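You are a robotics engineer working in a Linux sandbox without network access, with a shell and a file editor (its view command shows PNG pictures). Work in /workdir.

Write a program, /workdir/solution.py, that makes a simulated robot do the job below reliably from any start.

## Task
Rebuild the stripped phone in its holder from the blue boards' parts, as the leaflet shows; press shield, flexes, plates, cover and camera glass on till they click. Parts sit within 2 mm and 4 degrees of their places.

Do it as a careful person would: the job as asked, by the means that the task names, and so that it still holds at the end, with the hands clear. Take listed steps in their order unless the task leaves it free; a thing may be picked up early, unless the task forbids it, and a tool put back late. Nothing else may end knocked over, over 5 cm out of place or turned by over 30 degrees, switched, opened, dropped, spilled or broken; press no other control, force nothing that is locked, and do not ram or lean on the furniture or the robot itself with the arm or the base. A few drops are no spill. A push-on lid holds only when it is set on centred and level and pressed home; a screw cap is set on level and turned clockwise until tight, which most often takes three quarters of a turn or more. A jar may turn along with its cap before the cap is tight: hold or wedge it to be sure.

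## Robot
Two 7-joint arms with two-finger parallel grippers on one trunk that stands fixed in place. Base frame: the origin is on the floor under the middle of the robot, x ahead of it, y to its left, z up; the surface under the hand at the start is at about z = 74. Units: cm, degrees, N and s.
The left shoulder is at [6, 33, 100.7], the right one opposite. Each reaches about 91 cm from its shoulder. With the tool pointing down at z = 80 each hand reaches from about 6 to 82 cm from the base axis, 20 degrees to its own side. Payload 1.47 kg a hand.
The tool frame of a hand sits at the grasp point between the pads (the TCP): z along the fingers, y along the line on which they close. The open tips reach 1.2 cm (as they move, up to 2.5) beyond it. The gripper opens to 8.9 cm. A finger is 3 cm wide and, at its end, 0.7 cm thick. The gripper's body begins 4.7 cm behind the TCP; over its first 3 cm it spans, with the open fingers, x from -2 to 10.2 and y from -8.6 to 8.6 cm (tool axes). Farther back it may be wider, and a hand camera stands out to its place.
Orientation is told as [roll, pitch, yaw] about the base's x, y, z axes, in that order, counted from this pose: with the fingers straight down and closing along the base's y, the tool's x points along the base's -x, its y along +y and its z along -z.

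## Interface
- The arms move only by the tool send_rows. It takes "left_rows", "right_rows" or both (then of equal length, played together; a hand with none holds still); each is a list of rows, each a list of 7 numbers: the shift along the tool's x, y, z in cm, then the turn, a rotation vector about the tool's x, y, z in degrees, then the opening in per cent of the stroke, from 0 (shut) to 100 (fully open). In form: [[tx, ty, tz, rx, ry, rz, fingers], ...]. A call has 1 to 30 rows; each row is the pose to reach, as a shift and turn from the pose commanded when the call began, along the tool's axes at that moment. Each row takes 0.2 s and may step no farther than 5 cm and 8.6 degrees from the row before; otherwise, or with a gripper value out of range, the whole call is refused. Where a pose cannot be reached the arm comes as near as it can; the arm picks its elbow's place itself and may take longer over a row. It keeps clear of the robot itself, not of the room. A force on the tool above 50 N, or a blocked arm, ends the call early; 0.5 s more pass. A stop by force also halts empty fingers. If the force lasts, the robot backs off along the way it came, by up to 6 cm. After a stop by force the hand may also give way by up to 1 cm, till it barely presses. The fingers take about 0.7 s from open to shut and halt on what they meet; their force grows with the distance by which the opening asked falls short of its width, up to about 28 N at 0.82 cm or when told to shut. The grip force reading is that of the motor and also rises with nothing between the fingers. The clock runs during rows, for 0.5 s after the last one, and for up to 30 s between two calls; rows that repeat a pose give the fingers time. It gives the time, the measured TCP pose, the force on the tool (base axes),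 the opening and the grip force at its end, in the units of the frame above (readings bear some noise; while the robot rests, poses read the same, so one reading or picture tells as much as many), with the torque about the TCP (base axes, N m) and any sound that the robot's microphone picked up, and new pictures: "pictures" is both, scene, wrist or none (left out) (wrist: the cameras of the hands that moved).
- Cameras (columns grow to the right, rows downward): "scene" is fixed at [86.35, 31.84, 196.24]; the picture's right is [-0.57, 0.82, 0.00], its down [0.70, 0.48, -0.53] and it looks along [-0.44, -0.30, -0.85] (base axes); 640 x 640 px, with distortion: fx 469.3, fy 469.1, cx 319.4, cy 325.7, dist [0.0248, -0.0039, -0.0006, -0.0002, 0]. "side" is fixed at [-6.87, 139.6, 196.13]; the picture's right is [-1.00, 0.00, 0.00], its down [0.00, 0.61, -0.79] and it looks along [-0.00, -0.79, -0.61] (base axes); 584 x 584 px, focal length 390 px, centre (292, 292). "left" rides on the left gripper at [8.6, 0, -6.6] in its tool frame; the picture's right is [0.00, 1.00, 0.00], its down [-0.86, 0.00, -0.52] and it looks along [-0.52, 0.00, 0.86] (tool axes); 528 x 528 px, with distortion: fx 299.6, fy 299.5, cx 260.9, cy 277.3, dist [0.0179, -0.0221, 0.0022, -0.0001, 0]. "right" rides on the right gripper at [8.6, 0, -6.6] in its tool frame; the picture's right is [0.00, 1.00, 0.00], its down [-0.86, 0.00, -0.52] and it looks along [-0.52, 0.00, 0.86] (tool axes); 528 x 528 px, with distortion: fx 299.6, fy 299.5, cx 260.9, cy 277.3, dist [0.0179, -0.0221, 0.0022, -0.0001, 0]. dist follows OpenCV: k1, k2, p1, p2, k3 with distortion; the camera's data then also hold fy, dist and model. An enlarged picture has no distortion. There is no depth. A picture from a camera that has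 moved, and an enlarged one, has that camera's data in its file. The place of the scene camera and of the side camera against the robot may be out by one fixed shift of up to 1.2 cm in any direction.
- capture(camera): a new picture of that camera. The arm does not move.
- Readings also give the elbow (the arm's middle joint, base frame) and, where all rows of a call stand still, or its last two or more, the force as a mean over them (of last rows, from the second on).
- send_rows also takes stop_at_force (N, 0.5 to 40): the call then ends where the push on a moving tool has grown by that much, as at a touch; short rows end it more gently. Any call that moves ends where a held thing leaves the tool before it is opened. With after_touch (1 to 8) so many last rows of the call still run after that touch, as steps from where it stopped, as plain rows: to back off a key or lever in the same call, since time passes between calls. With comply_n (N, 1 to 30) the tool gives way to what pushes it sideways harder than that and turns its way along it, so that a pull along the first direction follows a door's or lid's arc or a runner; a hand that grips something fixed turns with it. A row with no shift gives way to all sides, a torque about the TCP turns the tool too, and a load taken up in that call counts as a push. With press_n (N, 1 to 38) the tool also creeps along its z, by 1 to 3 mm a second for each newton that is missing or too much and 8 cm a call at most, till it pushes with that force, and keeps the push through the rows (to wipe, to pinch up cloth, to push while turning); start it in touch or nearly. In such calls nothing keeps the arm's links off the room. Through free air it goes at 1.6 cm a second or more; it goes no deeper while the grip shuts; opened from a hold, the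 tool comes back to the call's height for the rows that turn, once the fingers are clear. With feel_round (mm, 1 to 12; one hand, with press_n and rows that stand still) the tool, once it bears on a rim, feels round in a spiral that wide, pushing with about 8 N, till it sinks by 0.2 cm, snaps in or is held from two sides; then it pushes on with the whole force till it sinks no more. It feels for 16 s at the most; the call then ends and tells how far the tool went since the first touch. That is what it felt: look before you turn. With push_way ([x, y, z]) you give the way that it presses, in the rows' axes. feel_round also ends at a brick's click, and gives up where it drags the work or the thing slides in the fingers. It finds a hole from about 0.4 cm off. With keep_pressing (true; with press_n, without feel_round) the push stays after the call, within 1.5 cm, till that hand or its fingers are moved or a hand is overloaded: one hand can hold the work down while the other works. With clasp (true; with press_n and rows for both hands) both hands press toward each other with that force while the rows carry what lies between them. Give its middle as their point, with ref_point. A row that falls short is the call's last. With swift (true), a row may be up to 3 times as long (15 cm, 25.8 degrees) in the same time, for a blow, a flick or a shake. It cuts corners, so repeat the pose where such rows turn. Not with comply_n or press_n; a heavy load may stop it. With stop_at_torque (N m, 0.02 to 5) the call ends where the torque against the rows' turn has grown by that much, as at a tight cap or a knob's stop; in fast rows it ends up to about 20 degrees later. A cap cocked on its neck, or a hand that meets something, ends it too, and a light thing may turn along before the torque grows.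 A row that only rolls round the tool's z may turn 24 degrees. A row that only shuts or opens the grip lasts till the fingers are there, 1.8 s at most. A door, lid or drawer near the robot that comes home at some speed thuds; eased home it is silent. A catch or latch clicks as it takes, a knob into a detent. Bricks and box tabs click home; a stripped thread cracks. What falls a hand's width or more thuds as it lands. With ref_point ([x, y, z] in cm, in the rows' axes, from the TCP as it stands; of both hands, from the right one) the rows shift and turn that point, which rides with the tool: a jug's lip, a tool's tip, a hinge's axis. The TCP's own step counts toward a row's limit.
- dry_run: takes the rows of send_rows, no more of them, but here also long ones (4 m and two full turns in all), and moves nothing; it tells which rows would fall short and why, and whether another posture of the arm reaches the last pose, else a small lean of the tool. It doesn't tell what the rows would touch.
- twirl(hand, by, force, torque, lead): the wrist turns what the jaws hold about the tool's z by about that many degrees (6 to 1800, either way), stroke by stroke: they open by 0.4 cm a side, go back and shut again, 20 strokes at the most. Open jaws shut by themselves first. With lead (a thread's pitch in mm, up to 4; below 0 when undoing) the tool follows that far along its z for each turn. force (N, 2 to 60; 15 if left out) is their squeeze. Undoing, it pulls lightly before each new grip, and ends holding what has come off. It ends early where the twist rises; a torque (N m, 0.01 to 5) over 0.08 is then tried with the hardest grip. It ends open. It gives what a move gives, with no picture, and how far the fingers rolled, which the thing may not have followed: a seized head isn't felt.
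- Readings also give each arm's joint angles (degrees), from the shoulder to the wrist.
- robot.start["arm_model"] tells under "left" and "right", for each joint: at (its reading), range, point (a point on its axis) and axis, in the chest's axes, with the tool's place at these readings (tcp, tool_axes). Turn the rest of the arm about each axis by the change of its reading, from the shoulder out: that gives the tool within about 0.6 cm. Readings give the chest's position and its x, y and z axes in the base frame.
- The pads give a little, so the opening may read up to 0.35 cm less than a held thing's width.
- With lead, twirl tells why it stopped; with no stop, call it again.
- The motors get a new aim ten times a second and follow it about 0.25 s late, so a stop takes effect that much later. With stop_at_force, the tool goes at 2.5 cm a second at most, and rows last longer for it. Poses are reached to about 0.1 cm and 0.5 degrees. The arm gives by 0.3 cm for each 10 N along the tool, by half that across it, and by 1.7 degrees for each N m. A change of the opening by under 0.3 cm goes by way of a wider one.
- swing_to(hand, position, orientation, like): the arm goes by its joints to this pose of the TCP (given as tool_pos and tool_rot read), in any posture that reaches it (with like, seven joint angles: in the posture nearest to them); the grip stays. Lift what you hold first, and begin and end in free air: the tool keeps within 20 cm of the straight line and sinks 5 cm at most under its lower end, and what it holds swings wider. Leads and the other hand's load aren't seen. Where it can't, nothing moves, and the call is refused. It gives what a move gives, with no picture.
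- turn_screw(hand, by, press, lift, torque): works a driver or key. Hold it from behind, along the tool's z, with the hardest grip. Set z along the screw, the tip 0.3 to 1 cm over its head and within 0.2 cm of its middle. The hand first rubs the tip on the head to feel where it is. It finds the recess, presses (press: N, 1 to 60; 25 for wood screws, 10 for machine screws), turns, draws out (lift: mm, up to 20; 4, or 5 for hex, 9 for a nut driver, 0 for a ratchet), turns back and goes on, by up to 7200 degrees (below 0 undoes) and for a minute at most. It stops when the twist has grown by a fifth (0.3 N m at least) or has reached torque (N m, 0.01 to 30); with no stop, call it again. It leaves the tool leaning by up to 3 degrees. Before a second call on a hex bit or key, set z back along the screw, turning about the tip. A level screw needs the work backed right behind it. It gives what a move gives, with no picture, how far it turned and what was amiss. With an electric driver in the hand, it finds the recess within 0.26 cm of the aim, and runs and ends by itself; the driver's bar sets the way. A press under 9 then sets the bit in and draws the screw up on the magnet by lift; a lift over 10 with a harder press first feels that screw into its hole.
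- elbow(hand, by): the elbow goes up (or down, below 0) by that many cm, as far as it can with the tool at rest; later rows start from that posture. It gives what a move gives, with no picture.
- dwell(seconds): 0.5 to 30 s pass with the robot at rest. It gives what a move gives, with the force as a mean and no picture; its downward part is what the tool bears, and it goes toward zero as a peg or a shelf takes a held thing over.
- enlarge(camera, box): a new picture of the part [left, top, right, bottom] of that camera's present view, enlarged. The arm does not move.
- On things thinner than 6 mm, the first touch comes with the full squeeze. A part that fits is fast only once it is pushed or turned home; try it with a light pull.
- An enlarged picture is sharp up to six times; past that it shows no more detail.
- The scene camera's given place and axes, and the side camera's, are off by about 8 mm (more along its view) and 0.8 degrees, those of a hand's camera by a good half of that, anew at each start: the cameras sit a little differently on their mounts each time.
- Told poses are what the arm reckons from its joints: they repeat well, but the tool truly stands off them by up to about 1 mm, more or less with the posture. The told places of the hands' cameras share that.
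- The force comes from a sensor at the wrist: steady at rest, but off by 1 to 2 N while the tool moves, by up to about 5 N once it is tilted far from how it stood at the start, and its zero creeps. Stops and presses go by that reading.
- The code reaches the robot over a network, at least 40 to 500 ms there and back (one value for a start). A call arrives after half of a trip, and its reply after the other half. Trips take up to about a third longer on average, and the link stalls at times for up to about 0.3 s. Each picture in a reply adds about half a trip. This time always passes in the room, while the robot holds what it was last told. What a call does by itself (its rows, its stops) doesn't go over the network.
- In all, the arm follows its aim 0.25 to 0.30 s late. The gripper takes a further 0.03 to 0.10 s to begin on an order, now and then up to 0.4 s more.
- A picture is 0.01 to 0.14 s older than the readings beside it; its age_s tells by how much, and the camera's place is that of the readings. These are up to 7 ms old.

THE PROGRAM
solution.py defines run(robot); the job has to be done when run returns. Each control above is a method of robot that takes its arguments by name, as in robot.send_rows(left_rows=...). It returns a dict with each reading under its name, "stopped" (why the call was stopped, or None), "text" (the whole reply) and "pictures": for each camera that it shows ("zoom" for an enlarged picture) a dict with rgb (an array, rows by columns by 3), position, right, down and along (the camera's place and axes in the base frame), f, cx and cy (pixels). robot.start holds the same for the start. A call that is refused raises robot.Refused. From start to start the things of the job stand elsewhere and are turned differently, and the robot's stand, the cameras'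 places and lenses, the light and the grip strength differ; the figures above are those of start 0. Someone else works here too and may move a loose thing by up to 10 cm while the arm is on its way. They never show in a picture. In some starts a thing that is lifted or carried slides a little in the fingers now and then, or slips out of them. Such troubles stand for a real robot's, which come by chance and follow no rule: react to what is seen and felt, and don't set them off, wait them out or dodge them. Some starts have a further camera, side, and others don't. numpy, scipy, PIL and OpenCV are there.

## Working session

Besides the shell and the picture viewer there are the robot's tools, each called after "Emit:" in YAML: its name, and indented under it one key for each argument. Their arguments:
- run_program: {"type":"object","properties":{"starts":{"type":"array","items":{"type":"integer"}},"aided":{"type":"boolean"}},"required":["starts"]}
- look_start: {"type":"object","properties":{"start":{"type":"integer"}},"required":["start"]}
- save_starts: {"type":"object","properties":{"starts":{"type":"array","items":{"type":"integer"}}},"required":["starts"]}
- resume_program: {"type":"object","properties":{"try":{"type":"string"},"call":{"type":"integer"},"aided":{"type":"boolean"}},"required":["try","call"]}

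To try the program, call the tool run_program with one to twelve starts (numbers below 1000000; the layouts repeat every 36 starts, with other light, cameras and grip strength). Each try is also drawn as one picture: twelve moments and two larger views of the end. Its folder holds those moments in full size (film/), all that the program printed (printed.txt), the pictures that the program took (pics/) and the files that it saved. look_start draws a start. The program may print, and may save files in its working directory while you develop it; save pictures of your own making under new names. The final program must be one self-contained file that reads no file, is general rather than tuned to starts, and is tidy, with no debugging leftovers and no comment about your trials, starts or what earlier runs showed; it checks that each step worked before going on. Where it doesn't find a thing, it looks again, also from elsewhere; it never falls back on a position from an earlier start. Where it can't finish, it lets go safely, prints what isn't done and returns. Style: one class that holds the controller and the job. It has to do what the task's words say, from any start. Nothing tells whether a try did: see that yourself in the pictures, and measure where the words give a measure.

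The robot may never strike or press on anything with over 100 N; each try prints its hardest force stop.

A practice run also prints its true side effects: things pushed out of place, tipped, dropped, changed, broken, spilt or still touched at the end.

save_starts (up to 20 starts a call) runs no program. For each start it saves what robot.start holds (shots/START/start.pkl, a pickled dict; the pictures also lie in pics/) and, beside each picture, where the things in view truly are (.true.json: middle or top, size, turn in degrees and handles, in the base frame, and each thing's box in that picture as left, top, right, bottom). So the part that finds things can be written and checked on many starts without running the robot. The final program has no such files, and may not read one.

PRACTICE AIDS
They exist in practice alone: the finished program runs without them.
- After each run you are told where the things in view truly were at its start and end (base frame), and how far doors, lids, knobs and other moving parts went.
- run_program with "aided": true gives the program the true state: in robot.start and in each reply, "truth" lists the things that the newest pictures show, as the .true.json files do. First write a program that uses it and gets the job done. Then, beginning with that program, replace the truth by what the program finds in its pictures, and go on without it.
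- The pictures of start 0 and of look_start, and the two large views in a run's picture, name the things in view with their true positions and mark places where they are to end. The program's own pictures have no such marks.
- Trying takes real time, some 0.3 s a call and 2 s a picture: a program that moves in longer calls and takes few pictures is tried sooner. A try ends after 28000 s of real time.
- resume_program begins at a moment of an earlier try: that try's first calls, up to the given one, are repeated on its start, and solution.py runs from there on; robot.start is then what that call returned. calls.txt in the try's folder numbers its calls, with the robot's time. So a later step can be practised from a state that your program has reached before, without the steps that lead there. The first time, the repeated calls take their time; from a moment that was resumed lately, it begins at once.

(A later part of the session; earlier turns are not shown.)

View /workdir/tmp/pA.png

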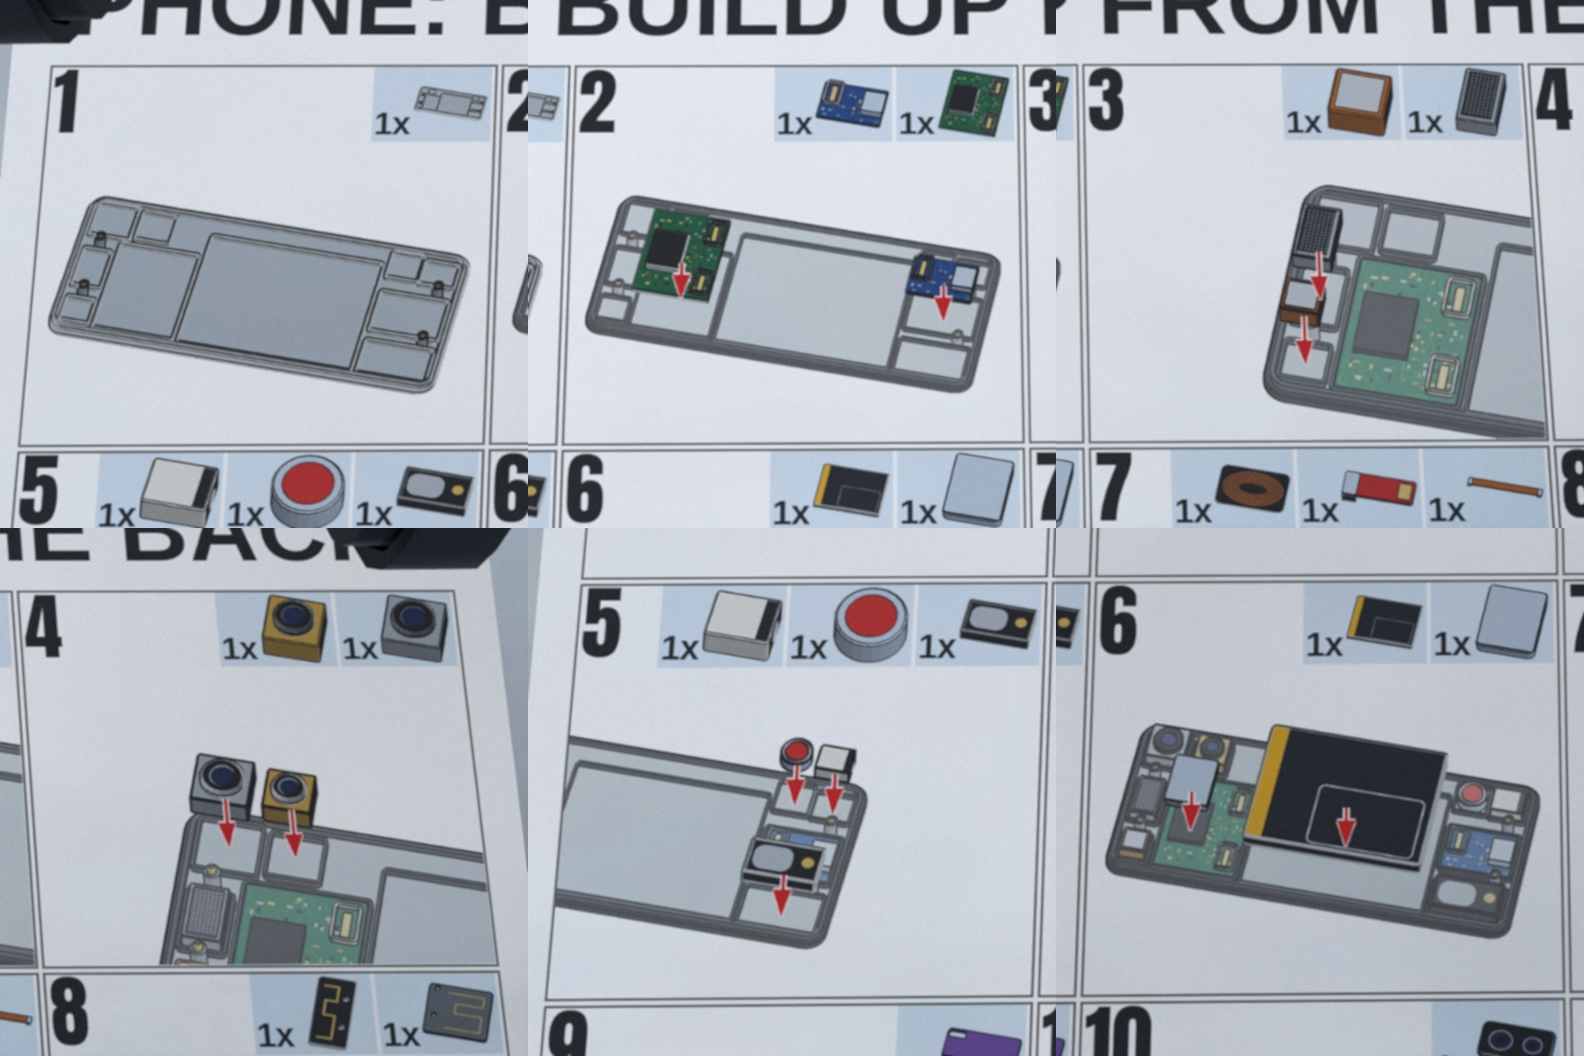

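View /workdir/tmp/pB.png

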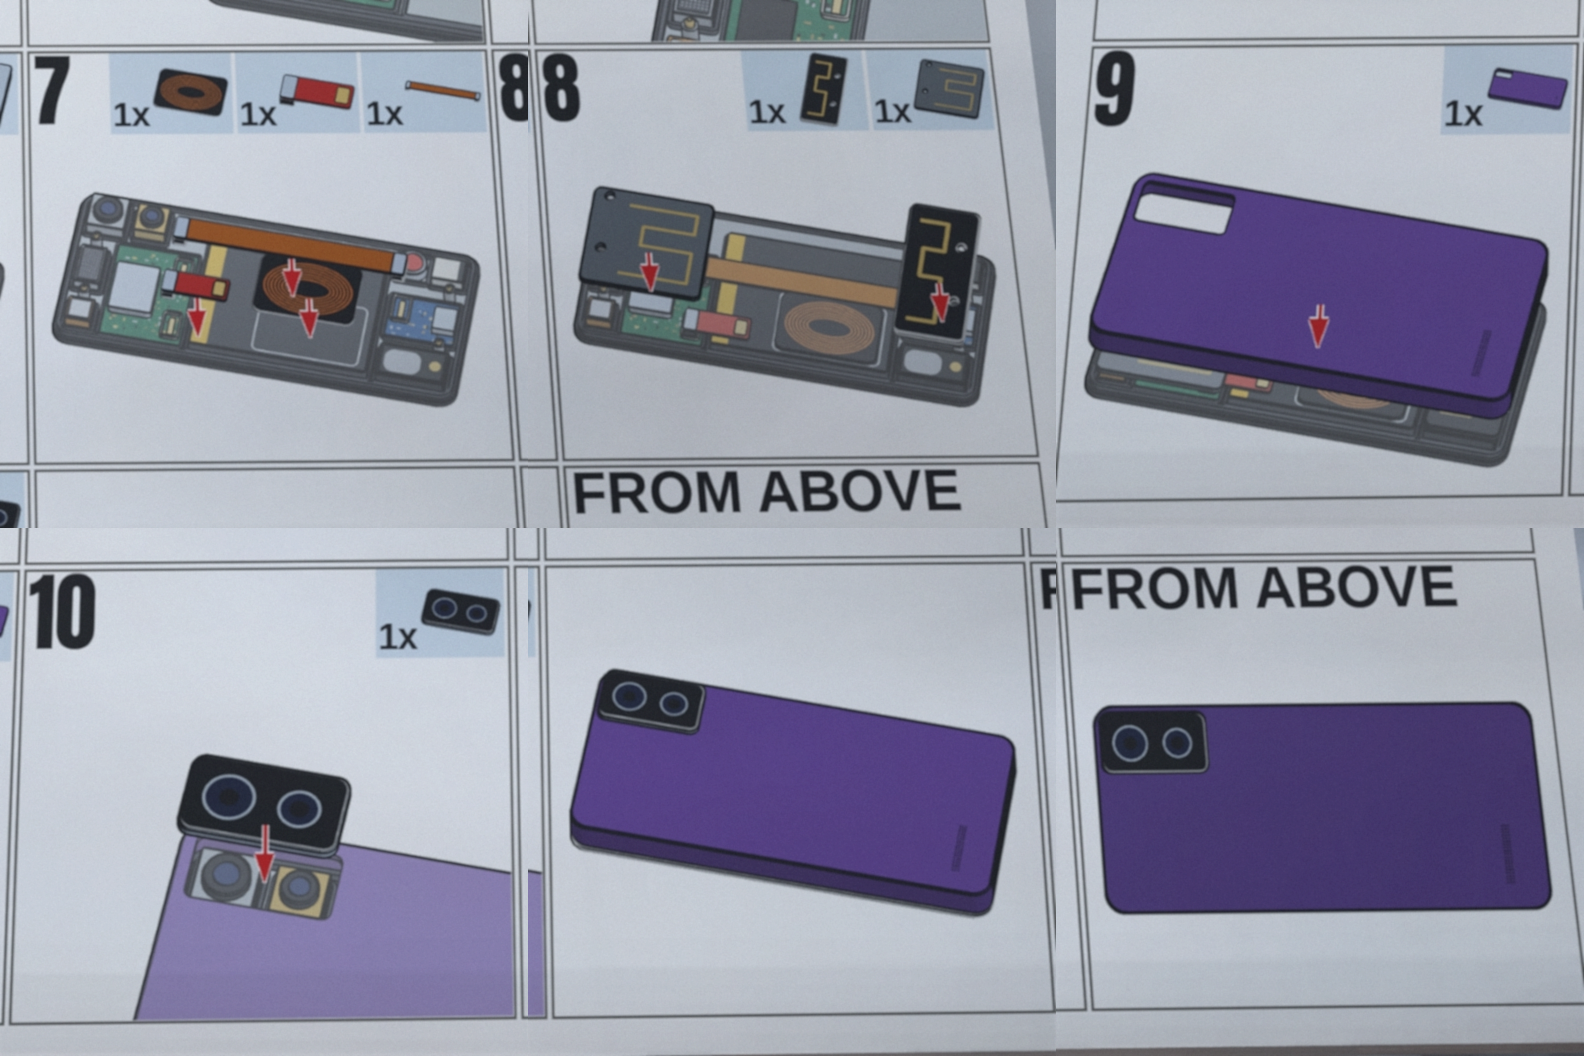

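```bash
cd /workdir; cat > an1.py <<'EOF'
import json,glob,pickle
import numpy as np, cv2
L=['green main board','ear speaker','front camera','main camera','wide camera','chip shield','board cover plate','dock cover plate','camera glass','selfie camera']
R=['slim battery','blue dock board','speaker box','coin motor','headphone jack','charging coil','long flex','battery flex','purple back cover']
rel={}
out={}
for s in range(36):
    d={}
    for f in glob.glob(f'shots/{s}/pics/*.true.json'):
        for t in json.load(open(f))['things']: d[t['name']]=t
    for G in (L,R):
        a=d[G[0]]; th=np.radians(a['yaw']); M=np.array([[np.cos(th),np.sin(th)],[-np.sin(th),np.cos(th)]])
        for n in G:
            if n in d: rel.setdefault(n,[]).append([*(M@(np.array(d[n]['centre'][:2])-a['centre'][:2])),d[n]['yaw']-a['yaw'],*d[n]['foot_top_z']])
    st=pickle.load(open(f'shots/{s}/start.pkl','rb'))
    res=[]
    for c in ('scene','side'):
        p=st['pictures'][c]
        xs=np.arange(45,95,0.25); ys=np.arange(-25,30,0.25)
        P=np.stack(np.meshgrid(xs,ys,[75.3],indexing='ij'),-1)[:,:,0]-p['position']
        z=P@p['along']; u=p['cx']+p['f']*(P@p['right'])/z; v=p['cy']+p['f']*(P@p['down'])/z
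        im=cv2.remap(p['rgb'],u.astype('f4'),v.astype('f4'),cv2.INTER_LINEAR)
        res.append(im)
    out[s]=res
for n,v in rel.items():
    v=np.array(v); print(f'{n:20s}',len(v),v.mean(0).round(2),v.std(0).round(2))
ims=[]
for s in range(36):
    im=out[s][0][::-1,::-1,::-1].copy(); cv2.putText(im,str(s),(2,18),0,0.6,(0,0,255),1)
    for x in (60,70,80): cv2.line(im,(0,int((95-x)*4)),(8,int((95-x)*4)),(0,255,255))
    ims.append(im)
cv2.imwrite('tmp/lay.png',np.vstack([np.hstack(ims[i*8:i*8+8]+[ims[0]*0]*(8-len(ims[i*8:i*8+8]))) for i in range(5)]))
EOF
python3 an1.py
```

```text
green main board     36 [ 0.   0.   0.  75.3 75.6] [0. 0. 0. 0. 0.]
ear speaker          35 [-1.19 -7.5   0.   75.3  75.8 ] [0.06 0.04 0.   0.   0.  ]
front camera         33 [ 3.   -7.49  0.   75.3  75.8 ] [0.05 0.04 0.   0.   0.  ]
main camera          36 [ 7.2  -7.49  0.   75.3  76.1 ] [0.05 0.06 0.   0.   0.  ]
wide camera          34 [ 7.21 -3.6   0.   75.3  76.1 ] [0.04 0.06 0.   0.   0.  ]
chip shield          36 [ 6.    0.81  0.   75.1  75.4 ] [0.04 0.04 0.   0.   0.  ]
board cover plate    36 [ 0.81  7.01  0.   75.3  75.5 ] [0.05 0.05 0.   0.   0.  ]
dock cover plate     36 [ 6.61  8.01  0.   75.3  75.5 ] [0.04 0.05 0.   0.   0.  ]
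slim battery         36 [ 0.   0.   0.  75.3 75.8] [0. 0. 0. 0. 0.]
blue dock board      36 [-1.39 -6.    0.   75.3  75.8 ] [0.05 0.04 0.   0.   0.  ]
speaker box          36 [ 4.  -6.   0.  75.3 75.8] [0.05 0.05 0.   0.   0.  ]
coin motor           36 [ 8.4 -6.   0.  75.3 75.7] [0.04 0.06 0.   0.   0.  ]
headphone jack       36 [12.42 -5.99  0.   75.3  75.8 ] [0.04 0.08 0.   0.   0.  ]
charging coil        36 [10.2  -0.69  0.   75.3  75.4 ] [0.04 0.07 0.   0.   0.  ]
long flex            36 [ 1.19  5.7   0.   75.   75.4 ] [0.06 0.05 0.   0.   0.  ]
battery flex         36 [10.79  4.3   0.   75.   75.4 ] [0.04 0.07 0.   0.   0.  ]
purple back cover    3 [ 5.26 13.85  0.   75.3  76.2 ] [0.05 0.02 0.   0.   0.  ]
camera glass         2 [ 2.92 14.55  0.   75.3  75.7 ] [0.07 0.01 0.   0.   0.  ]
selfie camera        1 [-22.32   2.04  -7.    75.3   75.7 ] [0. 0. 0. 0. 0.]
```

View /workdir/tmp/lay.png

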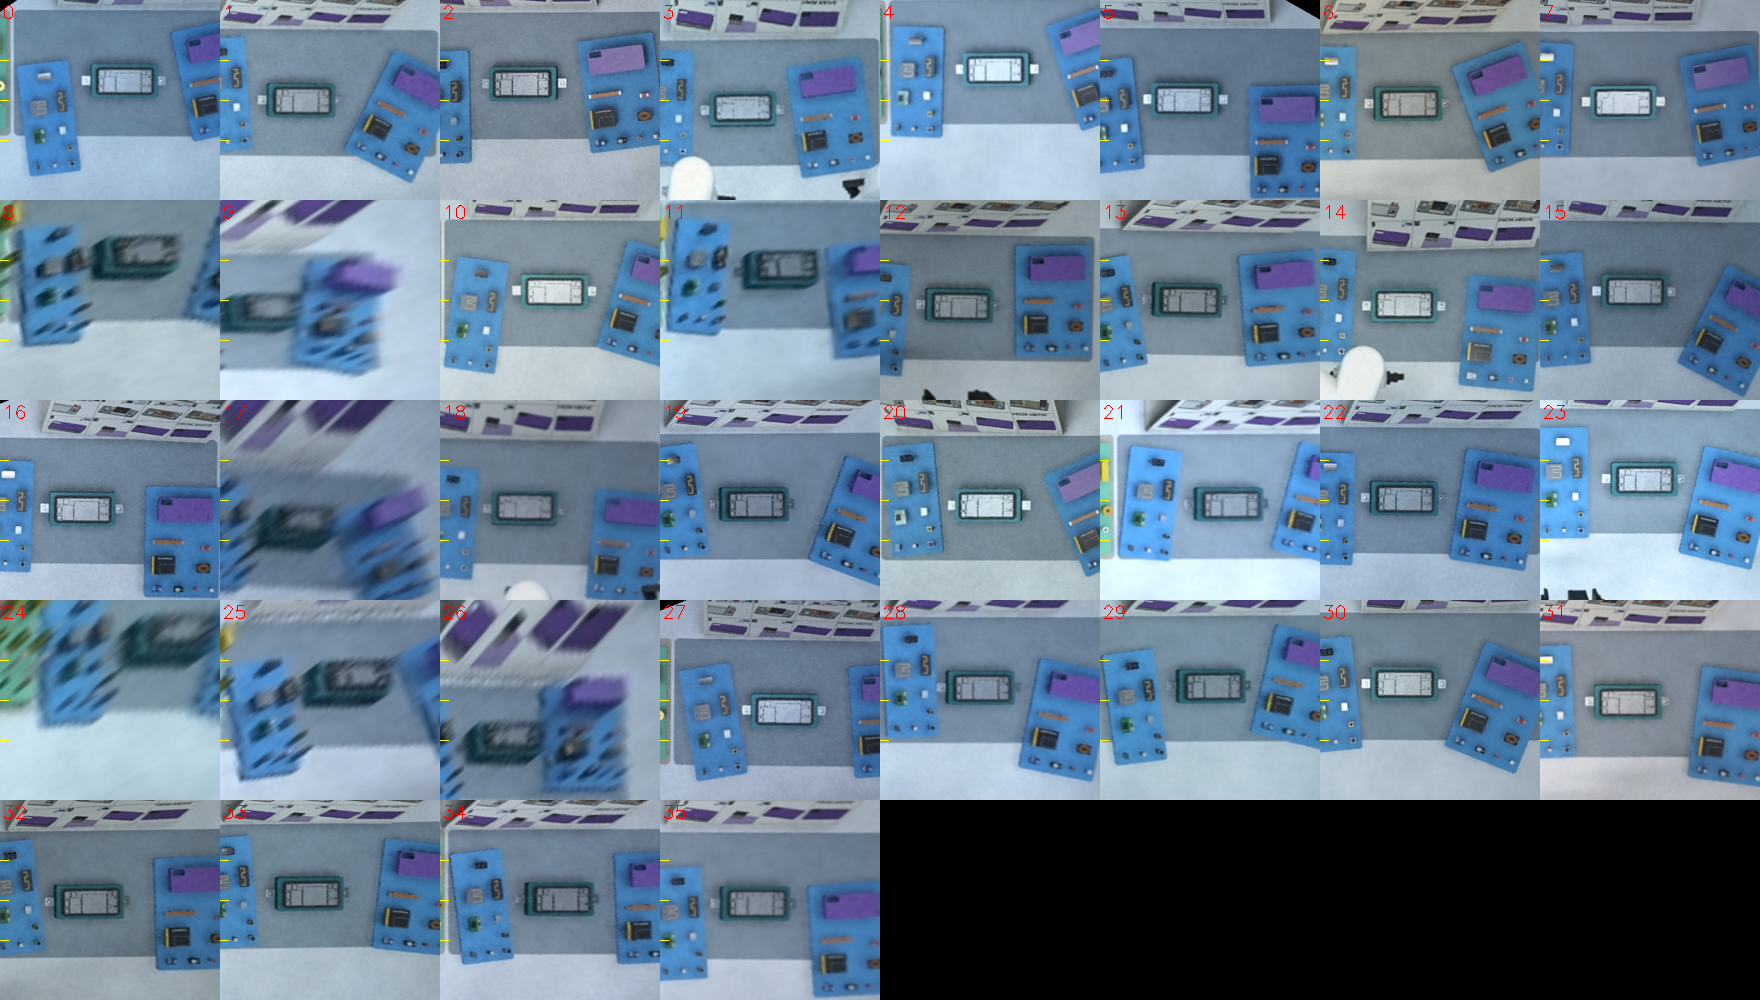

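```bash
cd /workdir
cat > base_explore.py <<'EOF'
import numpy as np, cv2, pickle
from scipy.spatial.transform import Rotation as Rot
R0=np.diag([-1.,1,-1])
def rmat(rpy): return Rot.from_euler('xyz',rpy,degrees=True).as_matrix()@R0
def tool(head,lean,roll=0):
    return Rot.from_euler('ZYX',[head,-lean,roll],degrees=True).as_matrix()@np.diag([1.,-1,-1])
CAM=np.array([8.6,0,-6.6])
def proj(pic,P):
    d=np.array(P,float)-pic['position']; z=d@pic['along']
    return np.array([pic['cx']+pic['f']*(d@pic['right'])/z,pic['cy']+pic['f']*(d@pic['down'])/z]),z
class X:
    def __init__(s,robot):
        s.r=robot; s.last=robot.start; s.n=0; s.grip={'left':100,'right':100}
        s.cmd={h:s.pose(h) for h in('left','right')}
    def pose(s,h): return np.array(s.last[h+'_tool_pos'],float),rmat(s.last[h+'_tool_rot'])
    def turn(s,h,deg):
        n=int(np.ceil(abs(deg)/20))
        s.last=s.r.send_rows(**{h+'_rows':[[0,0,0,0,0,deg*k/n,s.grip[h]] for k in range(1,n+1)]})
        s.cmd[h]=(s.cmd[h][0],s.cmd[h][1]@Rot.from_rotvec([0,0,deg],degrees=True).as_matrix())
        print('turn',h,s.last[h+'_tool_rot'],s.last[h+'_joint angles'])
    def move(s,h,p,Rb,grip=None,step=4.0,hold=1,**kw):
        if grip is not None: s.grip[h]=grip
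        p0,Ra=s.cmd[h]; p=np.array(p,float)
        d=Ra.T@(p-p0); rv=Rot.from_matrix(Ra.T@Rb).as_rotvec(degrees=True)
        n=int(max(1,np.ceil(np.linalg.norm(d)/step),np.ceil(np.linalg.norm(rv)/8)))
        rows=[[*(d*k/n),*(rv*k/n),s.grip[h]] for k in range(1,n+1)]
        rows+= [rows[-1]]*hold
        s.last=s.r.send_rows(**{h+'_rows':[[float(v) for v in r] for r in rows]},**kw)
        short=[l for l in s.last['text'].split('\n') if 'reach' in l or 'sound' in l or 'heard' in l]
        s.cmd[h]=(p,Rb) if not (s.last['stopped'] or short) else s.pose(h)
        q,Rq=s.pose(h)
        print('move',h,np.round(p,2),'err',np.round(q-p,2),np.round(Rot.from_matrix(Rq@Rb.T).as_rotvec(degrees=True),1),'F',s.last[h+'_ft_force'],'gap',s.last[h+'_finger_gap'],s.last[h+'_gripper_force'],s.last['stopped'],s.last['t'],s.last[h+'_joint angles'],short)
        return s.last
    def save(s,name,pic,h):
        pic=dict(pic); pic['tool']=s.pose(h); pic['gap']=s.last[h+'_finger_gap']; pic['hand']=h
        pickle.dump(pic,open(name+'.pkl','wb'))
    def cap(s,h,name):
        r=s.r.capture(camera=h); s.save(name,r['pictures'][h],h); return r['pictures'][h]
    def zoom(s,h,box,name):
        r=s.r.enlarge(camera=h,box=box); s.save(name,r['pictures']['zoom'],h); return r
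    def zat(s,h,pic,P,size,name):
        c,z=proj(pic,P); r=max(size/2*pic['f']/z,44)
        c=np.clip(c,r,527-r)
        return s.zoom(h,[int(c[0]-r),int(c[1]-r),int(c[0]-r)+int(2*r),int(c[1]-r)+int(2*r)],name)
    def view(s,h,cam,R,name):
        s.move(h,np.array(cam)-R@CAM,R,hold=2)
        return s.cap(h,name)
EOF
cat base_explore.py > solution.py; cat >> solution.py <<'EOF'
PR={'dock':(62.3,-21.3,75.6,3),'speaker':(63.4,-26.6,75.6,3),'motor':(64.2,-30.9,75.6,3),'jack':(65.1,-34.8,75.6,3),'battery':(68.4,-21.4,75.6,8),'coil':(69.8,-31.5,75.4,4.6),'long':(74.2,-21.4,75.3,9),'bflex':(74.8,-31.1,75.3,3),'cover':(83.1,-23.7,76,16)}
PL={'board':(60.7,19.8,75.5,5),'ear':(53.1,20,75.6,3),'front':(53.6,15.9,75.6,3),'main':(54.1,11.7,75.8,3),'wide':(58,12.2,75.8,3),'shield':(62.2,13.9,75.3,3),'bplate':(67.7,19.8,75.4,5.6),'dplate':(69.4,14.2,75.4,6.6),'glass':(75.4,18.5,75.6,4.5)}
def run(robot):
    x=X(robot)
    x.turn('left',180); x.turn('right',180)
    x.move('left',[45,35,100],tool(0,20))
    R=tool(0,31.2)
    for k,c in enumerate([(74,3,90.5),(74,-6,90.5),(80,-1.5,90.5),(71,-1.5,90.5)]):
        pic=x.view('right',c,R,f'phone{k}')
        x.zat('right',pic,(74,-1.5,75.5),18,f'phone{k}_all')
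        for j,y in enumerate((3,-1.5,-6)): x.zat('right',pic,(74,y,75.5),7.5,f'phone{k}_{j}')
    for h,P,hd in (('right',PR,12),('left',PL,7)):
        if h=='left': x.move('right',[50,-30,100],tool(0,20))
        R=tool(hd,31.2)
        for n,p in P.items():
            pic=x.view(h,(p[0],p[1],90.5),R,f'{n}_top')
            x.zat(h,pic,p[:3],p[3],f'{n}_topz')
            for m,q in P.items():
                d=np.hypot(q[0]-p[0],q[1]-p[1])
                if m!=n and d<9.5 and (q[0]>p[0]+3 or abs(q[0]-p[0])<2 and q[1]<p[1]): x.zat(h,pic,q[:3],q[3],f'{m}_from_{n}')
EOF
```

```text
(no output)
```

Emit:
run_program:
  starts: [0]

```text
start 0: the program ran to its end; ended at 66 s after 112 calls; force stops 0; side effects: none; picture: runs/006_start0/film.png
truly, at the start (base frame, cm): green main board middle [60.7, 19.8, 75.5], turned -83.0 degrees; blue dock board middle [62.3, -21.3, 75.5], turned -78.0 degrees; ear speaker middle [53.1, 20.0, 75.5], turned -83.0 degrees; front camera middle [53.6, 15.9, 75.6], turned -83.0 degrees; main camera middle [54.1, 11.7, 75.7], turned -83.0 degrees; wide camera middle [58.0, 12.2, 75.7], turned -83.0 degrees; speaker box middle [63.4, -26.6, 75.6], turned -78.0 degrees; coin motor middle [64.2, -30.9, 75.5], turned -78.0 degrees; headphone jack middle [65.1, -34.8, 75.6], turned -78.0 degrees; slim battery middle [68.4, -21.4, 75.5], turned -78.0 degrees; charging coil middle [69.8, -31.5, 75.4], turned -78.0 degrees; chip shield middle [62.2, 13.9, 75.3], turned -83.0 degrees; long flex middle [74.2, -21.4, 75.2], turned -78.0 degrees; battery flex middle [74.8, -31.1, 75.2], turned -78.0 degrees; board cover plate middle [67.7, 19.8, 75.4], turned -83.0 degrees; dock cover plate middle [69.4, 14.2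, 75.4], turned -83.0 degrees
truly, at the end (base frame, cm): green main board middle [60.7, 19.8, 75.5], turned -83.0 degrees; blue dock board middle [62.3, -21.3, 75.5], turned -78.0 degrees; ear speaker middle [53.1, 20.0, 75.5], turned -83.0 degrees; main camera middle [54.1, 11.7, 75.7], turned -83.0 degrees; wide camera middle [58.0, 12.2, 75.7], turned -83.0 degrees; speaker box middle [63.4, -26.6, 75.6], turned -78.0 degrees; coin motor middle [64.2, -30.9, 75.5], turned -78.0 degrees; headphone jack middle [65.1, -34.8, 75.6], turned -78.0 degrees; slim battery middle [68.4, -21.4, 75.5], turned -78.0 degrees; charging coil middle [69.8, -31.5, 75.4], turned -78.0 degrees; chip shield middle [62.2, 13.9, 75.3], turned -83.0 degrees; long flex middle [74.2, -21.4, 75.2], turned -78.0 degrees; battery flex middle [74.8, -31.1, 75.2], turned -78.0 degrees; board cover plate middle [67.7, 19.8, 75.4], turned -83.0 degrees; dock cover plate middle [69.4, 14.2, 75.4], turned -83.0 degrees; purple back cover middle [83.1, -23.7, 75.8], turned -78.0 degrees
-0.1, 0.4] gap 8.88 0.1 None 51.0 [130.5, -115.2, -68.1, 137.2, -90.3, 152.9, -175.3] ['left hand out of reach, approached as far as the arm can: row 1 (row 1: joint 2, 7 at its end (1 is at the shoulder); short by 1.2 cm and 8.0 degrees)']
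move left [49.69 15.42 80.4 ] err [-12.14  13.14   2.6 ] [-1.1  0.6 93.8] F [-0.2, 0.2, 0.6] gap 8.88 0.1 None 53.5 [130.6, -115.2, -68.3, 137.2, -90.3, 152.7, -175.1] ['left hand out of reach, approached as far as the arm can: row 1 (row 1: joint 2, 7 at its end (1 is at the shoulder); short by 1.4 cm and 7.0 degrees)']
move left [50.19 11.22 80.4 ] err [-12.64  17.2    2.7 ] [-1.1  0.6 93.3] F [-0.1, 0.4, 0.8] gap 8.88 0.0 None 56.0 [130.8, -115.0, -68.1, 137.2, -90.1, 152.7, -175.3] ['left hand out of reach, approached as far as the arm can: row 1 (row 1: joint 2, 7 at its end (1 is at the shoulder); short by 1.7 cm and 7.0 degrees)']
move left [54.09 11.72 80.4 ] err [-16.59  16.55   2.7 ] [-1.1  0.6 92.8] F [0.0, 0.2, 0.6] gap 8.88 0.0 None 57.9 [131.3, -115.6, -67.9, 137.4, -90.5, 153.3, -175.5] ['left hand out of reach, approached as far as the arm can: row 1 (row 1: joint 2, 7 at its end (1 is at the shoulder); short by 1.9 cm and 7.0 degrees)']
move left [58.29 13.42 80.4 ] err [-20.74  14.63   2.71] [-1.1  0.6 92.8] F [-0.2, 0.5, 0.8] gap 8.88 0.0 None 59.6 [131.8, -115.4, -67.9, 137.1, -90.4, 153.2, -175.2] ['left hand out of reach, approached as far as the arm can: row 1 (row 1: joint 2, 7 at its end (1 is at the shoulder); short by 2.1 cm and 7.0 degrees)']
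move left [63.79 19.32 80.4 ] err [-26.25   8.74   2.71] [-1.1  0.6 92.8] F [-0.1, 0.3, 0.4] gap 8.88 0.1 None 61.5 [131.7, -115.5, -67.9, 137.1, -90.4, 153.2, -175.2] ['left hand out of reach, approached as far as the arm can: row 1 (row 1: joint 2, 7 at its end (1 is at the shoulder); short by 2.3 cm and 8.0 degrees)']
move left [65.49 13.72 80.4 ] err [-27.91  14.26   2.79] [-1.1  0.6 92.8] F [-0.1, 0.2, 0.8] gap 8.88 0.0 None 63.6 [132.0, -115.3, -67.7, 136.8, -90.2, 153.1, -175.1] ['left hand out of reach, approached as far as the arm can: row 1 (row 1: joint 2, 7 at its end (1 is at the shoulder); short by 2.6 cm and 8.0 degrees)']
move left [71.49 18.02 80.4 ] err [-33.85   9.86   2.78] [-0.5  0.4 92.3] F [0.0, 0.3, 0.3] gap 8.88 0.2 None 65.2 [132.4, -114.9, -67.9, 136.5, -90.1, 153.2, -175.4] ['left hand out of reach, approached as far as the arm can: row 1 (row 1: joint 2, 7 at its end (1 is at the shoulder); short by 2.9 cm and 8.0 degrees)']
```

```bash
cd /workdir; cut -c1-260 runs/006_start0/printed.txt | head -22
```

```text
turn left [-0.1, -0.1, -85.1] [165.1, -100.6, -25.8, 105.7, -81.3, 154.3, -175.3]
turn right [0.1, -0.1, 179.9] [41.7, -21.9, -18.9, 123.7, -7.1, 77.4, 25.7]
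move left [ 45.  35. 100.] err [-19.96 -17.5   -0.03] [-0.1 -0.2 94.7] F [0.0, 0.2, 0.4] gap 8.88 0.1 None 6.8 [155.6, -93.0, -46.2, 130.3, -45.7, 141.0, -141.2] []
move right [70.06  3.   80.4 ] err [-0.01  0.03 -0.02] [ 0.   0.1 -0.1] F [0.0, 0.1, 0.1] gap 8.88 0.0 None 10.3 [47.2, 50.3, -20.2, 84.2, -8.0, 22.1, 44.4] []
move right [70.06 -6.   80.4 ] err [ 0.02 -0.03 -0.04] [ 0.1  0.1 -0.1] F [-0.3, 0.0, -0.1] gap 8.88 0.1 None 13.3 [40.8, 42.6, -19.1, 98.6, -8.9, 13.0, 37.9] []
move right [76.06 -1.5  80.4 ] err [-0.03  0.   -0.03] [ 0.   0.1 -0.2] F [-0.2, -0.1, 0.1] gap 8.88 0.1 None 16.1 [37.0, 55.6, -15.7, 73.6, -6.4, 24.7, 36.4] []
move right [67.06 -1.5  80.4 ] err [ 0.04 -0.01  0.  ] [ 0.1 -0.  -0.1] F [-0.1, 0.0, 0.1] gap 8.88 0.0 None 19.1 [48.5, 42.2, -22.4, 99.7, -10.1, 14.3, 44.4] []
move right [ 58.45 -22.12  80.4 ] err [-0.02  0.03  0.03] [ 0.1 -0.1 -0.1] F [0.1, 0.0, 0.1] gap 8.88 0.1 None 22.7 [12.8, 19.4, -5.6, 138.5, -23.4, -9.9, 20.3] []
move right [ 59.55 -27.42  80.4 ] err [ 0.01 -0.    0.04] [ 0.1 -0.1 -0.1] F [-0.2, -0.1, 0.0] gap 8.88 0.1 None 25.3 [-7.9, 20.4, 7.4, 137.2, -29.3, -9.1, 16.7] []
move right [ 60.35 -31.72  80.4 ] err [-0.01 -0.03  0.01] [ 0.1 -0.1 -0.1] F [0.1, -0.2, -0.1] gap 8.88 0.0 None 28.4 [-24.1, 22.4, 18.0, 135.4, -33.0, -7.4, 12.8] []
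move right [ 61.25 -35.62  80.4 ] err [-0.01  0.01  0.03] [ 0.1 -0.1 -0.1] F [0.0, 0.0, 0.0] gap 8.88 0.0 None 30.9 [-37.0, 25.4, 26.6, 132.8, -34.8, -4.9, 8.1] []
move right [ 64.55 -22.22  80.4 ] err [-0.01 -0.02 -0.03] [ 0.1 -0.1 -0.1] F [0.1, 0.2, -0.2] gap 8.88 0.1 None 33.7 [2.0, 27.1, 4.0, 125.0, -28.3, -3.6, 22.1] []
move right [ 65.95 -32.32  80.4 ] err [-0.02  0.02  0.03] [ 0.1 -0.1 -0.1] F [0.1, -0.3, 0.0] gap 8.88 0.0 None 36.2 [-25.1, 29.8, 21.0, 123.5, -29.2, -1.3, 8.1] []
move right [ 70.35 -22.22  80.4 ] err [-0.03  0.01  0.01] [ 0.  -0.1 -0.2] F [-0.3, -0.1, -0.2] gap 8.88 0.1 None 38.7 [-2.9, 34.9, 10.0, 111.6, -27.0, 3.2, 18.4] []
move right [ 70.95 -31.92  80.4 ] err [ 0.05 -0.06  0.  ] [ 0.  -0.1 -0.2] F [0.1, -0.4, 0.1] gap 8.88 0.1 None 41.3 [-23.4, 36.9, 21.8, 111.4, -29.0, 4.5, 7.4] []
move right [ 79.25 -24.52  80.4 ] err [-0.02  0.03 -0.02] [-0.   0.  -0.2] F [0.1, 0.2, 0.1] gap 8.88 0.1 None 43.6 [-9.5, 49.3, 18.1, 87.4, -26.9, 15.2, 11.1] []
move right [ 50. -30. 100.] err [-0.01  0.07  0.01] [-0.1 -0.2 -0. ] F [0.0, 0.3, 0.0] gap 8.88 0.1 None 46.8 [-23.3, -22.8, 25.9, 138.5, 13.0, 42.6, -5.4] []
move left [56.79 19.32 80.4 ] err [-19.19   9.5    2.55] [-0.9  1.2 94.3] F [-0.4, 0.2, 0.8] gap 8.88 0.0 None 48.9 [130.1, -115.6, -68.1, 136.9, -90.2, 152.9, -175.4] ['left hand out of reach, approached as far as the arm can: row 7 (row 7: joint 2, 7 at its 
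move left [49.19 19.52 80.4 ] err [-11.62   9.12   2.66] [-1.1  0.6 93.8] F [-0.1, -0.1, 0.4] gap 8.88 0.1 None 51.0 [130.5, -115.2, -68.1, 137.2, -90.3, 152.9, -175.3] ['left hand out of reach, approached as far as the arm can: row 1 (row 1: joint 2, 7 at its
move left [49.69 15.42 80.4 ] err [-12.14  13.14   2.6 ] [-1.1  0.6 93.8] F [-0.2, 0.2, 0.6] gap 8.88 0.1 None 53.5 [130.6, -115.2, -68.3, 137.2, -90.3, 152.7, -175.1] ['left hand out of reach, approached as far as the arm can: row 1 (row 1: joint 2, 7 at its 
move left [50.19 11.22 80.4 ] err [-12.64  17.2    2.7 ] [-1.1  0.6 93.3] F [-0.1, 0.4, 0.8] gap 8.88 0.0 None 56.0 [130.8, -115.0, -68.1, 137.2, -90.1, 152.7, -175.3] ['left hand out of reach, approached as far as the arm can: row 1 (row 1: joint 2, 7 at its 
move left [54.09 11.72 80.4 ] err [-16.59  16.55   2.7 ] [-1.1  0.6 92.8] F [0.0, 0.2, 0.6] gap 8.88 0.0 None 57.9 [131.3, -115.6, -67.9, 137.4, -90.5, 153.3, -175.5] ['left hand out of reach, approached as far as the arm can: row 1 (row 1: joint 2, 7 at its e
```

```bash
cd /workdir; python3 - <<'EOF'
s=open('solution.py').read()
s=s.replace("x.turn('left',180)","x.turn('left',-180)")
a=s.index("    for k,c in enumerate([(74,3"); b=s.index("    for h,P,hd in")
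s=s[:a]+s[b:]
s=s.replace("(('right',PR,12),('left',PL,7))","(('left',PL,7),)")
open('solution.py','w').write(s)
import pickle,cv2,numpy as np
L=lambda n: pickle.load(open(f'runs/006_start0/{n}.pkl','rb'))['rgb'][...,::-1]
cv2.imwrite('tmp/a.png',np.vstack([np.hstack([L('phone0_0'),L('phone0_1'),L('phone1_2')]),np.hstack([L('phone0'),L('phone2_0'),L('phone2_2')])]))
EOF
```

```text
(no output)
```

Emit:
run_program:
  starts: [0]

```text
start 0: the program ran to its end; ended at 33 s after 49 calls; force stops 0; side effects: none; picture: runs/007_start0/film.png
truly, at the start (base frame, cm): green main board middle [60.7, 19.8, 75.5], turned -83.0 degrees; blue dock board middle [62.3, -21.3, 75.5], turned -78.0 degrees; ear speaker middle [53.1, 20.0, 75.5], turned -83.0 degrees; front camera middle [53.6, 15.9, 75.6], turned -83.0 degrees; main camera middle [54.1, 11.7, 75.7], turned -83.0 degrees; wide camera middle [58.0, 12.2, 75.7], turned -83.0 degrees; speaker box middle [63.4, -26.6, 75.6], turned -78.0 degrees; coin motor middle [64.2, -30.9, 75.5], turned -78.0 degrees; headphone jack middle [65.1, -34.8, 75.6], turned -78.0 degrees; slim battery middle [68.4, -21.4, 75.5], turned -78.0 degrees; charging coil middle [69.8, -31.5, 75.4], turned -78.0 degrees; chip shield middle [62.2, 13.9, 75.3], turned -83.0 degrees; long flex middle [74.2, -21.4, 75.2], turned -78.0 degrees; battery flex middle [74.8, -31.1, 75.2], turned -78.0 degrees; board cover plate middle [67.7, 19.8, 75.4], turned -83.0 degrees; dock cover plate middle [69.4, 14.2, 75.4], turned -83.0 degrees
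truly, at the end (base frame, cm): green main board middle [60.7, 19.8, 75.5], turned -83.0 degrees; blue dock board middle [62.3, -21.3, 75.5], turned -78.0 degrees; speaker box middle [63.4, -26.6, 75.6], turned -78.0 degrees; coin motor middle [64.2, -30.9, 75.5], turned -78.0 degrees; headphone jack middle [65.1, -34.8, 75.6], turned -78.0 degrees; slim battery middle [68.4, -21.4, 75.5], turned -78.0 degrees; charging coil middle [69.8, -31.5, 75.4], turned -78.0 degrees; chip shield middle [62.2, 13.9, 75.3], turned -83.0 degrees; long flex middle [74.2, -21.4, 75.2], turned -78.0 degrees; battery flex middle [74.8, -31.1, 75.2], turned -78.0 degrees; board cover plate middle [67.7, 19.8, 75.4], turned -83.0 degrees; dock cover plate middle [69.4, 14.2, 75.4], turned -83.0 degrees; purple back cover middle [83.1, -23.7, 75.8], turned -78.0 degrees; camera glass middle [75.4, 18.5, 75.5], turned -83.0 degrees; small blue parts board middle [65.0, 17.3, 74.6], turned -83.0 degrees; thumb nut middle [73.2, 29.5, 75.2], turned -90.0 degrees
turn left [0.1, -0.1, 179.9] [17.7, -14.7, 4.8, 115.7, 1.4, 79.1, 22.0]
turn right [-0.1, 0.0, 179.8] [41.6, -22.1, -18.9, 123.8, -7.0, 77.3, 25.8]
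move left [ 45.  35. 100.] err [ 0.02 -0.02 -0.01] [ 0.1  0.3 -0.2] F [0.5, -0.1, 0.7] gap 8.88 0.0 None 6.9 [9.9, -31.7, -12.1, 146.6, -8.3, 45.1, 3.1] []
move right [ 50. -30. 100.] err [-0.04 -0.03  0.  ] [ 0.2  0.1 -0. ] F [0.1, 0.0, 0.2] gap 8.88 0.0 None 8.6 [35.5, -23.4, -28.7, 138.1, -19.2, 44.0, 18.6] []
move left [56.79 19.32 80.4 ] err [ 0.04 -0.03 -0.03] [ 0.1 -0.3 -0.2] F [1.2, -0.2, 0.9] gap 8.88 0.0 None 11.1 [10.6, 18.0, 0.9, 130.3, -81.2, 9.8, 96.6] []
move left [49.19 19.52 80.4 ] err [0.04 0.01 0.04] [ 0.  -0.2 -0.3] F [1.0, -0.4, 0.8] gap 8.88 0.1 None 13.8 [13.0, 8.0, 0.6, 142.7, -93.0, 10.6, 110.5] []
move left [49.69 15.42 80.4 ] err [ 0.03 -0.02  0.03] [ 0.1 -0.2 -0.2] F [0.8, 0.3, 0.7] gap 8.88 0.1 None 16.8 [16.2, 10.3, 4.0, 139.8, -85.4, 14.4, 108.3] []
move left [50.19 11.22 80.4 ] err [ 0.01 -0.02  0.03] [ 0.1 -0.3 -0.2] F [0.8, -0.1, 1.0] gap 8.88 0.0 None 19.9 [19.3, 13.3, 7.1, 135.8, -79.1, 18.3, 106.7] []
move left [54.09 11.72 80.4 ] err [ 0.07  0.01 -0.01] [ 0.1 -0.2 -0.2] F [1.0, -0.7, 0.8] gap 8.88 0.1 None 22.2 [17.3, 17.9, 6.2, 129.8, -76.3, 17.3, 101.0] []
move left [58.29 13.42 80.4 ] err [ 0.06  0.03 -0.01] [ 0.1 -0.3 -0.2] F [1.4, -0.3, 0.6] gap 8.88 0.0 None 24.5 [14.2, 22.2, 5.3, 124.2, -73.0, 15.7, 93.8] []
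move left [63.79 19.32 80.4 ] err [ 0.1  -0.02 -0.01] [-0.   0.1 -0.1] F [1.0, -0.4, 1.1] gap 8.88 0.1 None 27.2 [5.9, 27.0, 5.1, 118.2, -66.2, 11.8, 79.6] []
move left [65.49 13.72 80.4 ] err [ 0.06 -0.05  0.06] [-0.   0.1 -0.1] F [0.9, -0.1, 0.7] gap 8.88 0.1 None 29.7 [10.1, 31.3, 7.9, 110.9, -61.8, 17.7, 79.2] []
move left [71.49 18.02 80.4 ] err [0.04 0.01 0.04] [-0.1  0.1 -0.2] F [1.1, -0.2, 1.1] gap 8.88 0.1 None 32.1 [3.1, 38.1, 10.3, 101.2, -55.0, 18.0, 66.1] []
```

View /workdir/tmp/a.png

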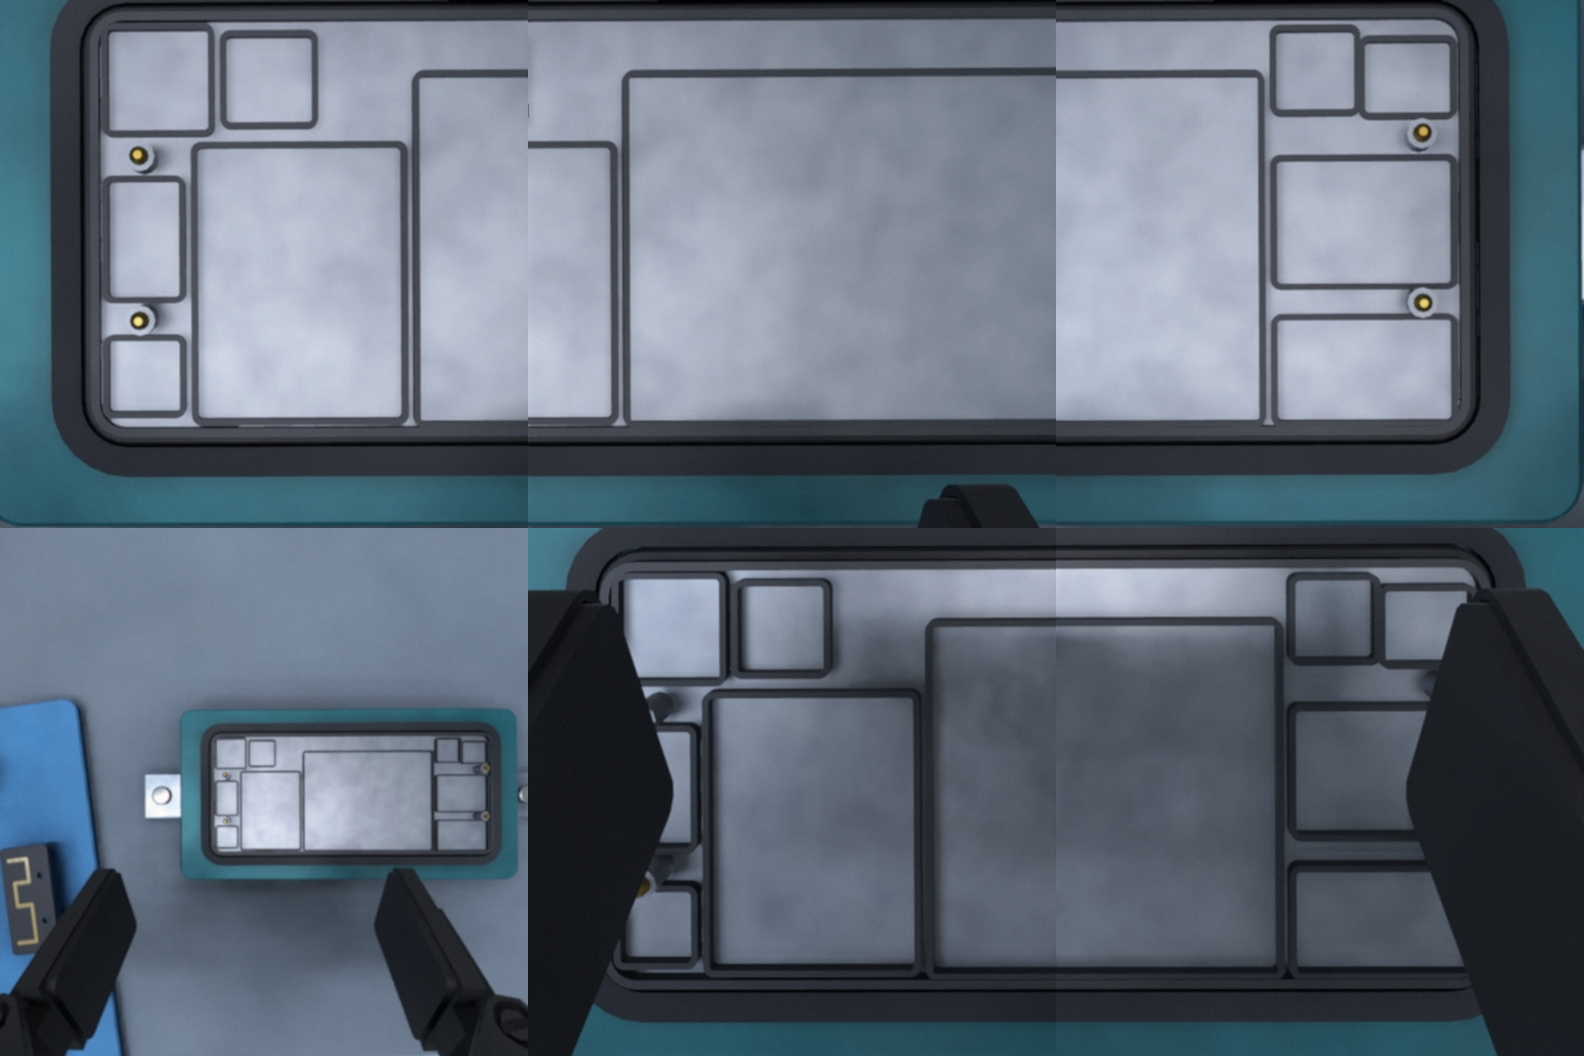

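```bash
cd /workdir; python3 - <<'EOF'
import pickle,cv2,numpy as np,glob
def L(r,n):
    im=pickle.load(open(f'runs/{r}_start0/{n}.pkl','rb'))['rgb'][...,::-1]
    return np.clip(255*(im/200.)**0.8,0,255).astype('u1')
R=['dock','speaker','motor','jack','battery','coil','long','bflex','cover']
Lf=['board','ear','front','main','wide','shield','bplate','dplate','glass']
g=lambda r,ns: np.vstack([np.hstack([L(r,n+'_topz') for n in ns[i*3:i*3+3]]) for i in range(3)])
cv2.imwrite('tmp/a.png',g('006',R)); cv2.imwrite('tmp/b.png',g('007',Lf))
print(sorted(f.split('/')[-1] for f in glob.glob('runs/007_start0/*from*')))
print(sorted(f.split('/')[-1] for f in glob.glob('runs/006_start0/*from*')))
EOF
```

```text
['board_from_ear.pkl', 'board_from_front.pkl', 'bplate_from_board.pkl', 'bplate_from_shield.pkl', 'dplate_from_bplate.pkl', 'dplate_from_shield.pkl', 'front_from_ear.pkl', 'glass_from_bplate.pkl', 'glass_from_dplate.pkl', 'main_from_ear.pkl', 'main_from_front.pkl', 'shield_from_board.pkl', 'shield_from_front.pkl', 'shield_from_main.pkl', 'shield_from_wide.pkl', 'wide_from_ear.pkl', 'wide_from_front.pkl', 'wide_from_main.pkl']
['battery_from_dock.pkl', 'battery_from_speaker.pkl', 'bflex_from_coil.pkl', 'board_from_ear.pkl', 'board_from_front.pkl', 'bplate_from_board.pkl', 'bplate_from_shield.pkl', 'coil_from_jack.pkl', 'coil_from_motor.pkl', 'coil_from_speaker.pkl', 'cover_from_long.pkl', 'dplate_from_bplate.pkl', 'dplate_from_shield.pkl', 'front_from_ear.pkl', 'glass_from_bplate.pkl', 'glass_from_dplate.pkl', 'jack_from_motor.pkl', 'jack_from_speaker.pkl', 'long_from_battery.pkl', 'main_from_ear.pkl', 'main_from_front.pkl', 'motor_from_speaker.pkl', 'shield_from_board.pkl', 'shield_from_front.pkl', 'shield_from_main.pkl', 'shield_from_wide.pkl', 'speaker_from_dock.pkl', 'wide_from_ear.pkl',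 'wide_from_front.pkl', 'wide_from_main.pkl']
```

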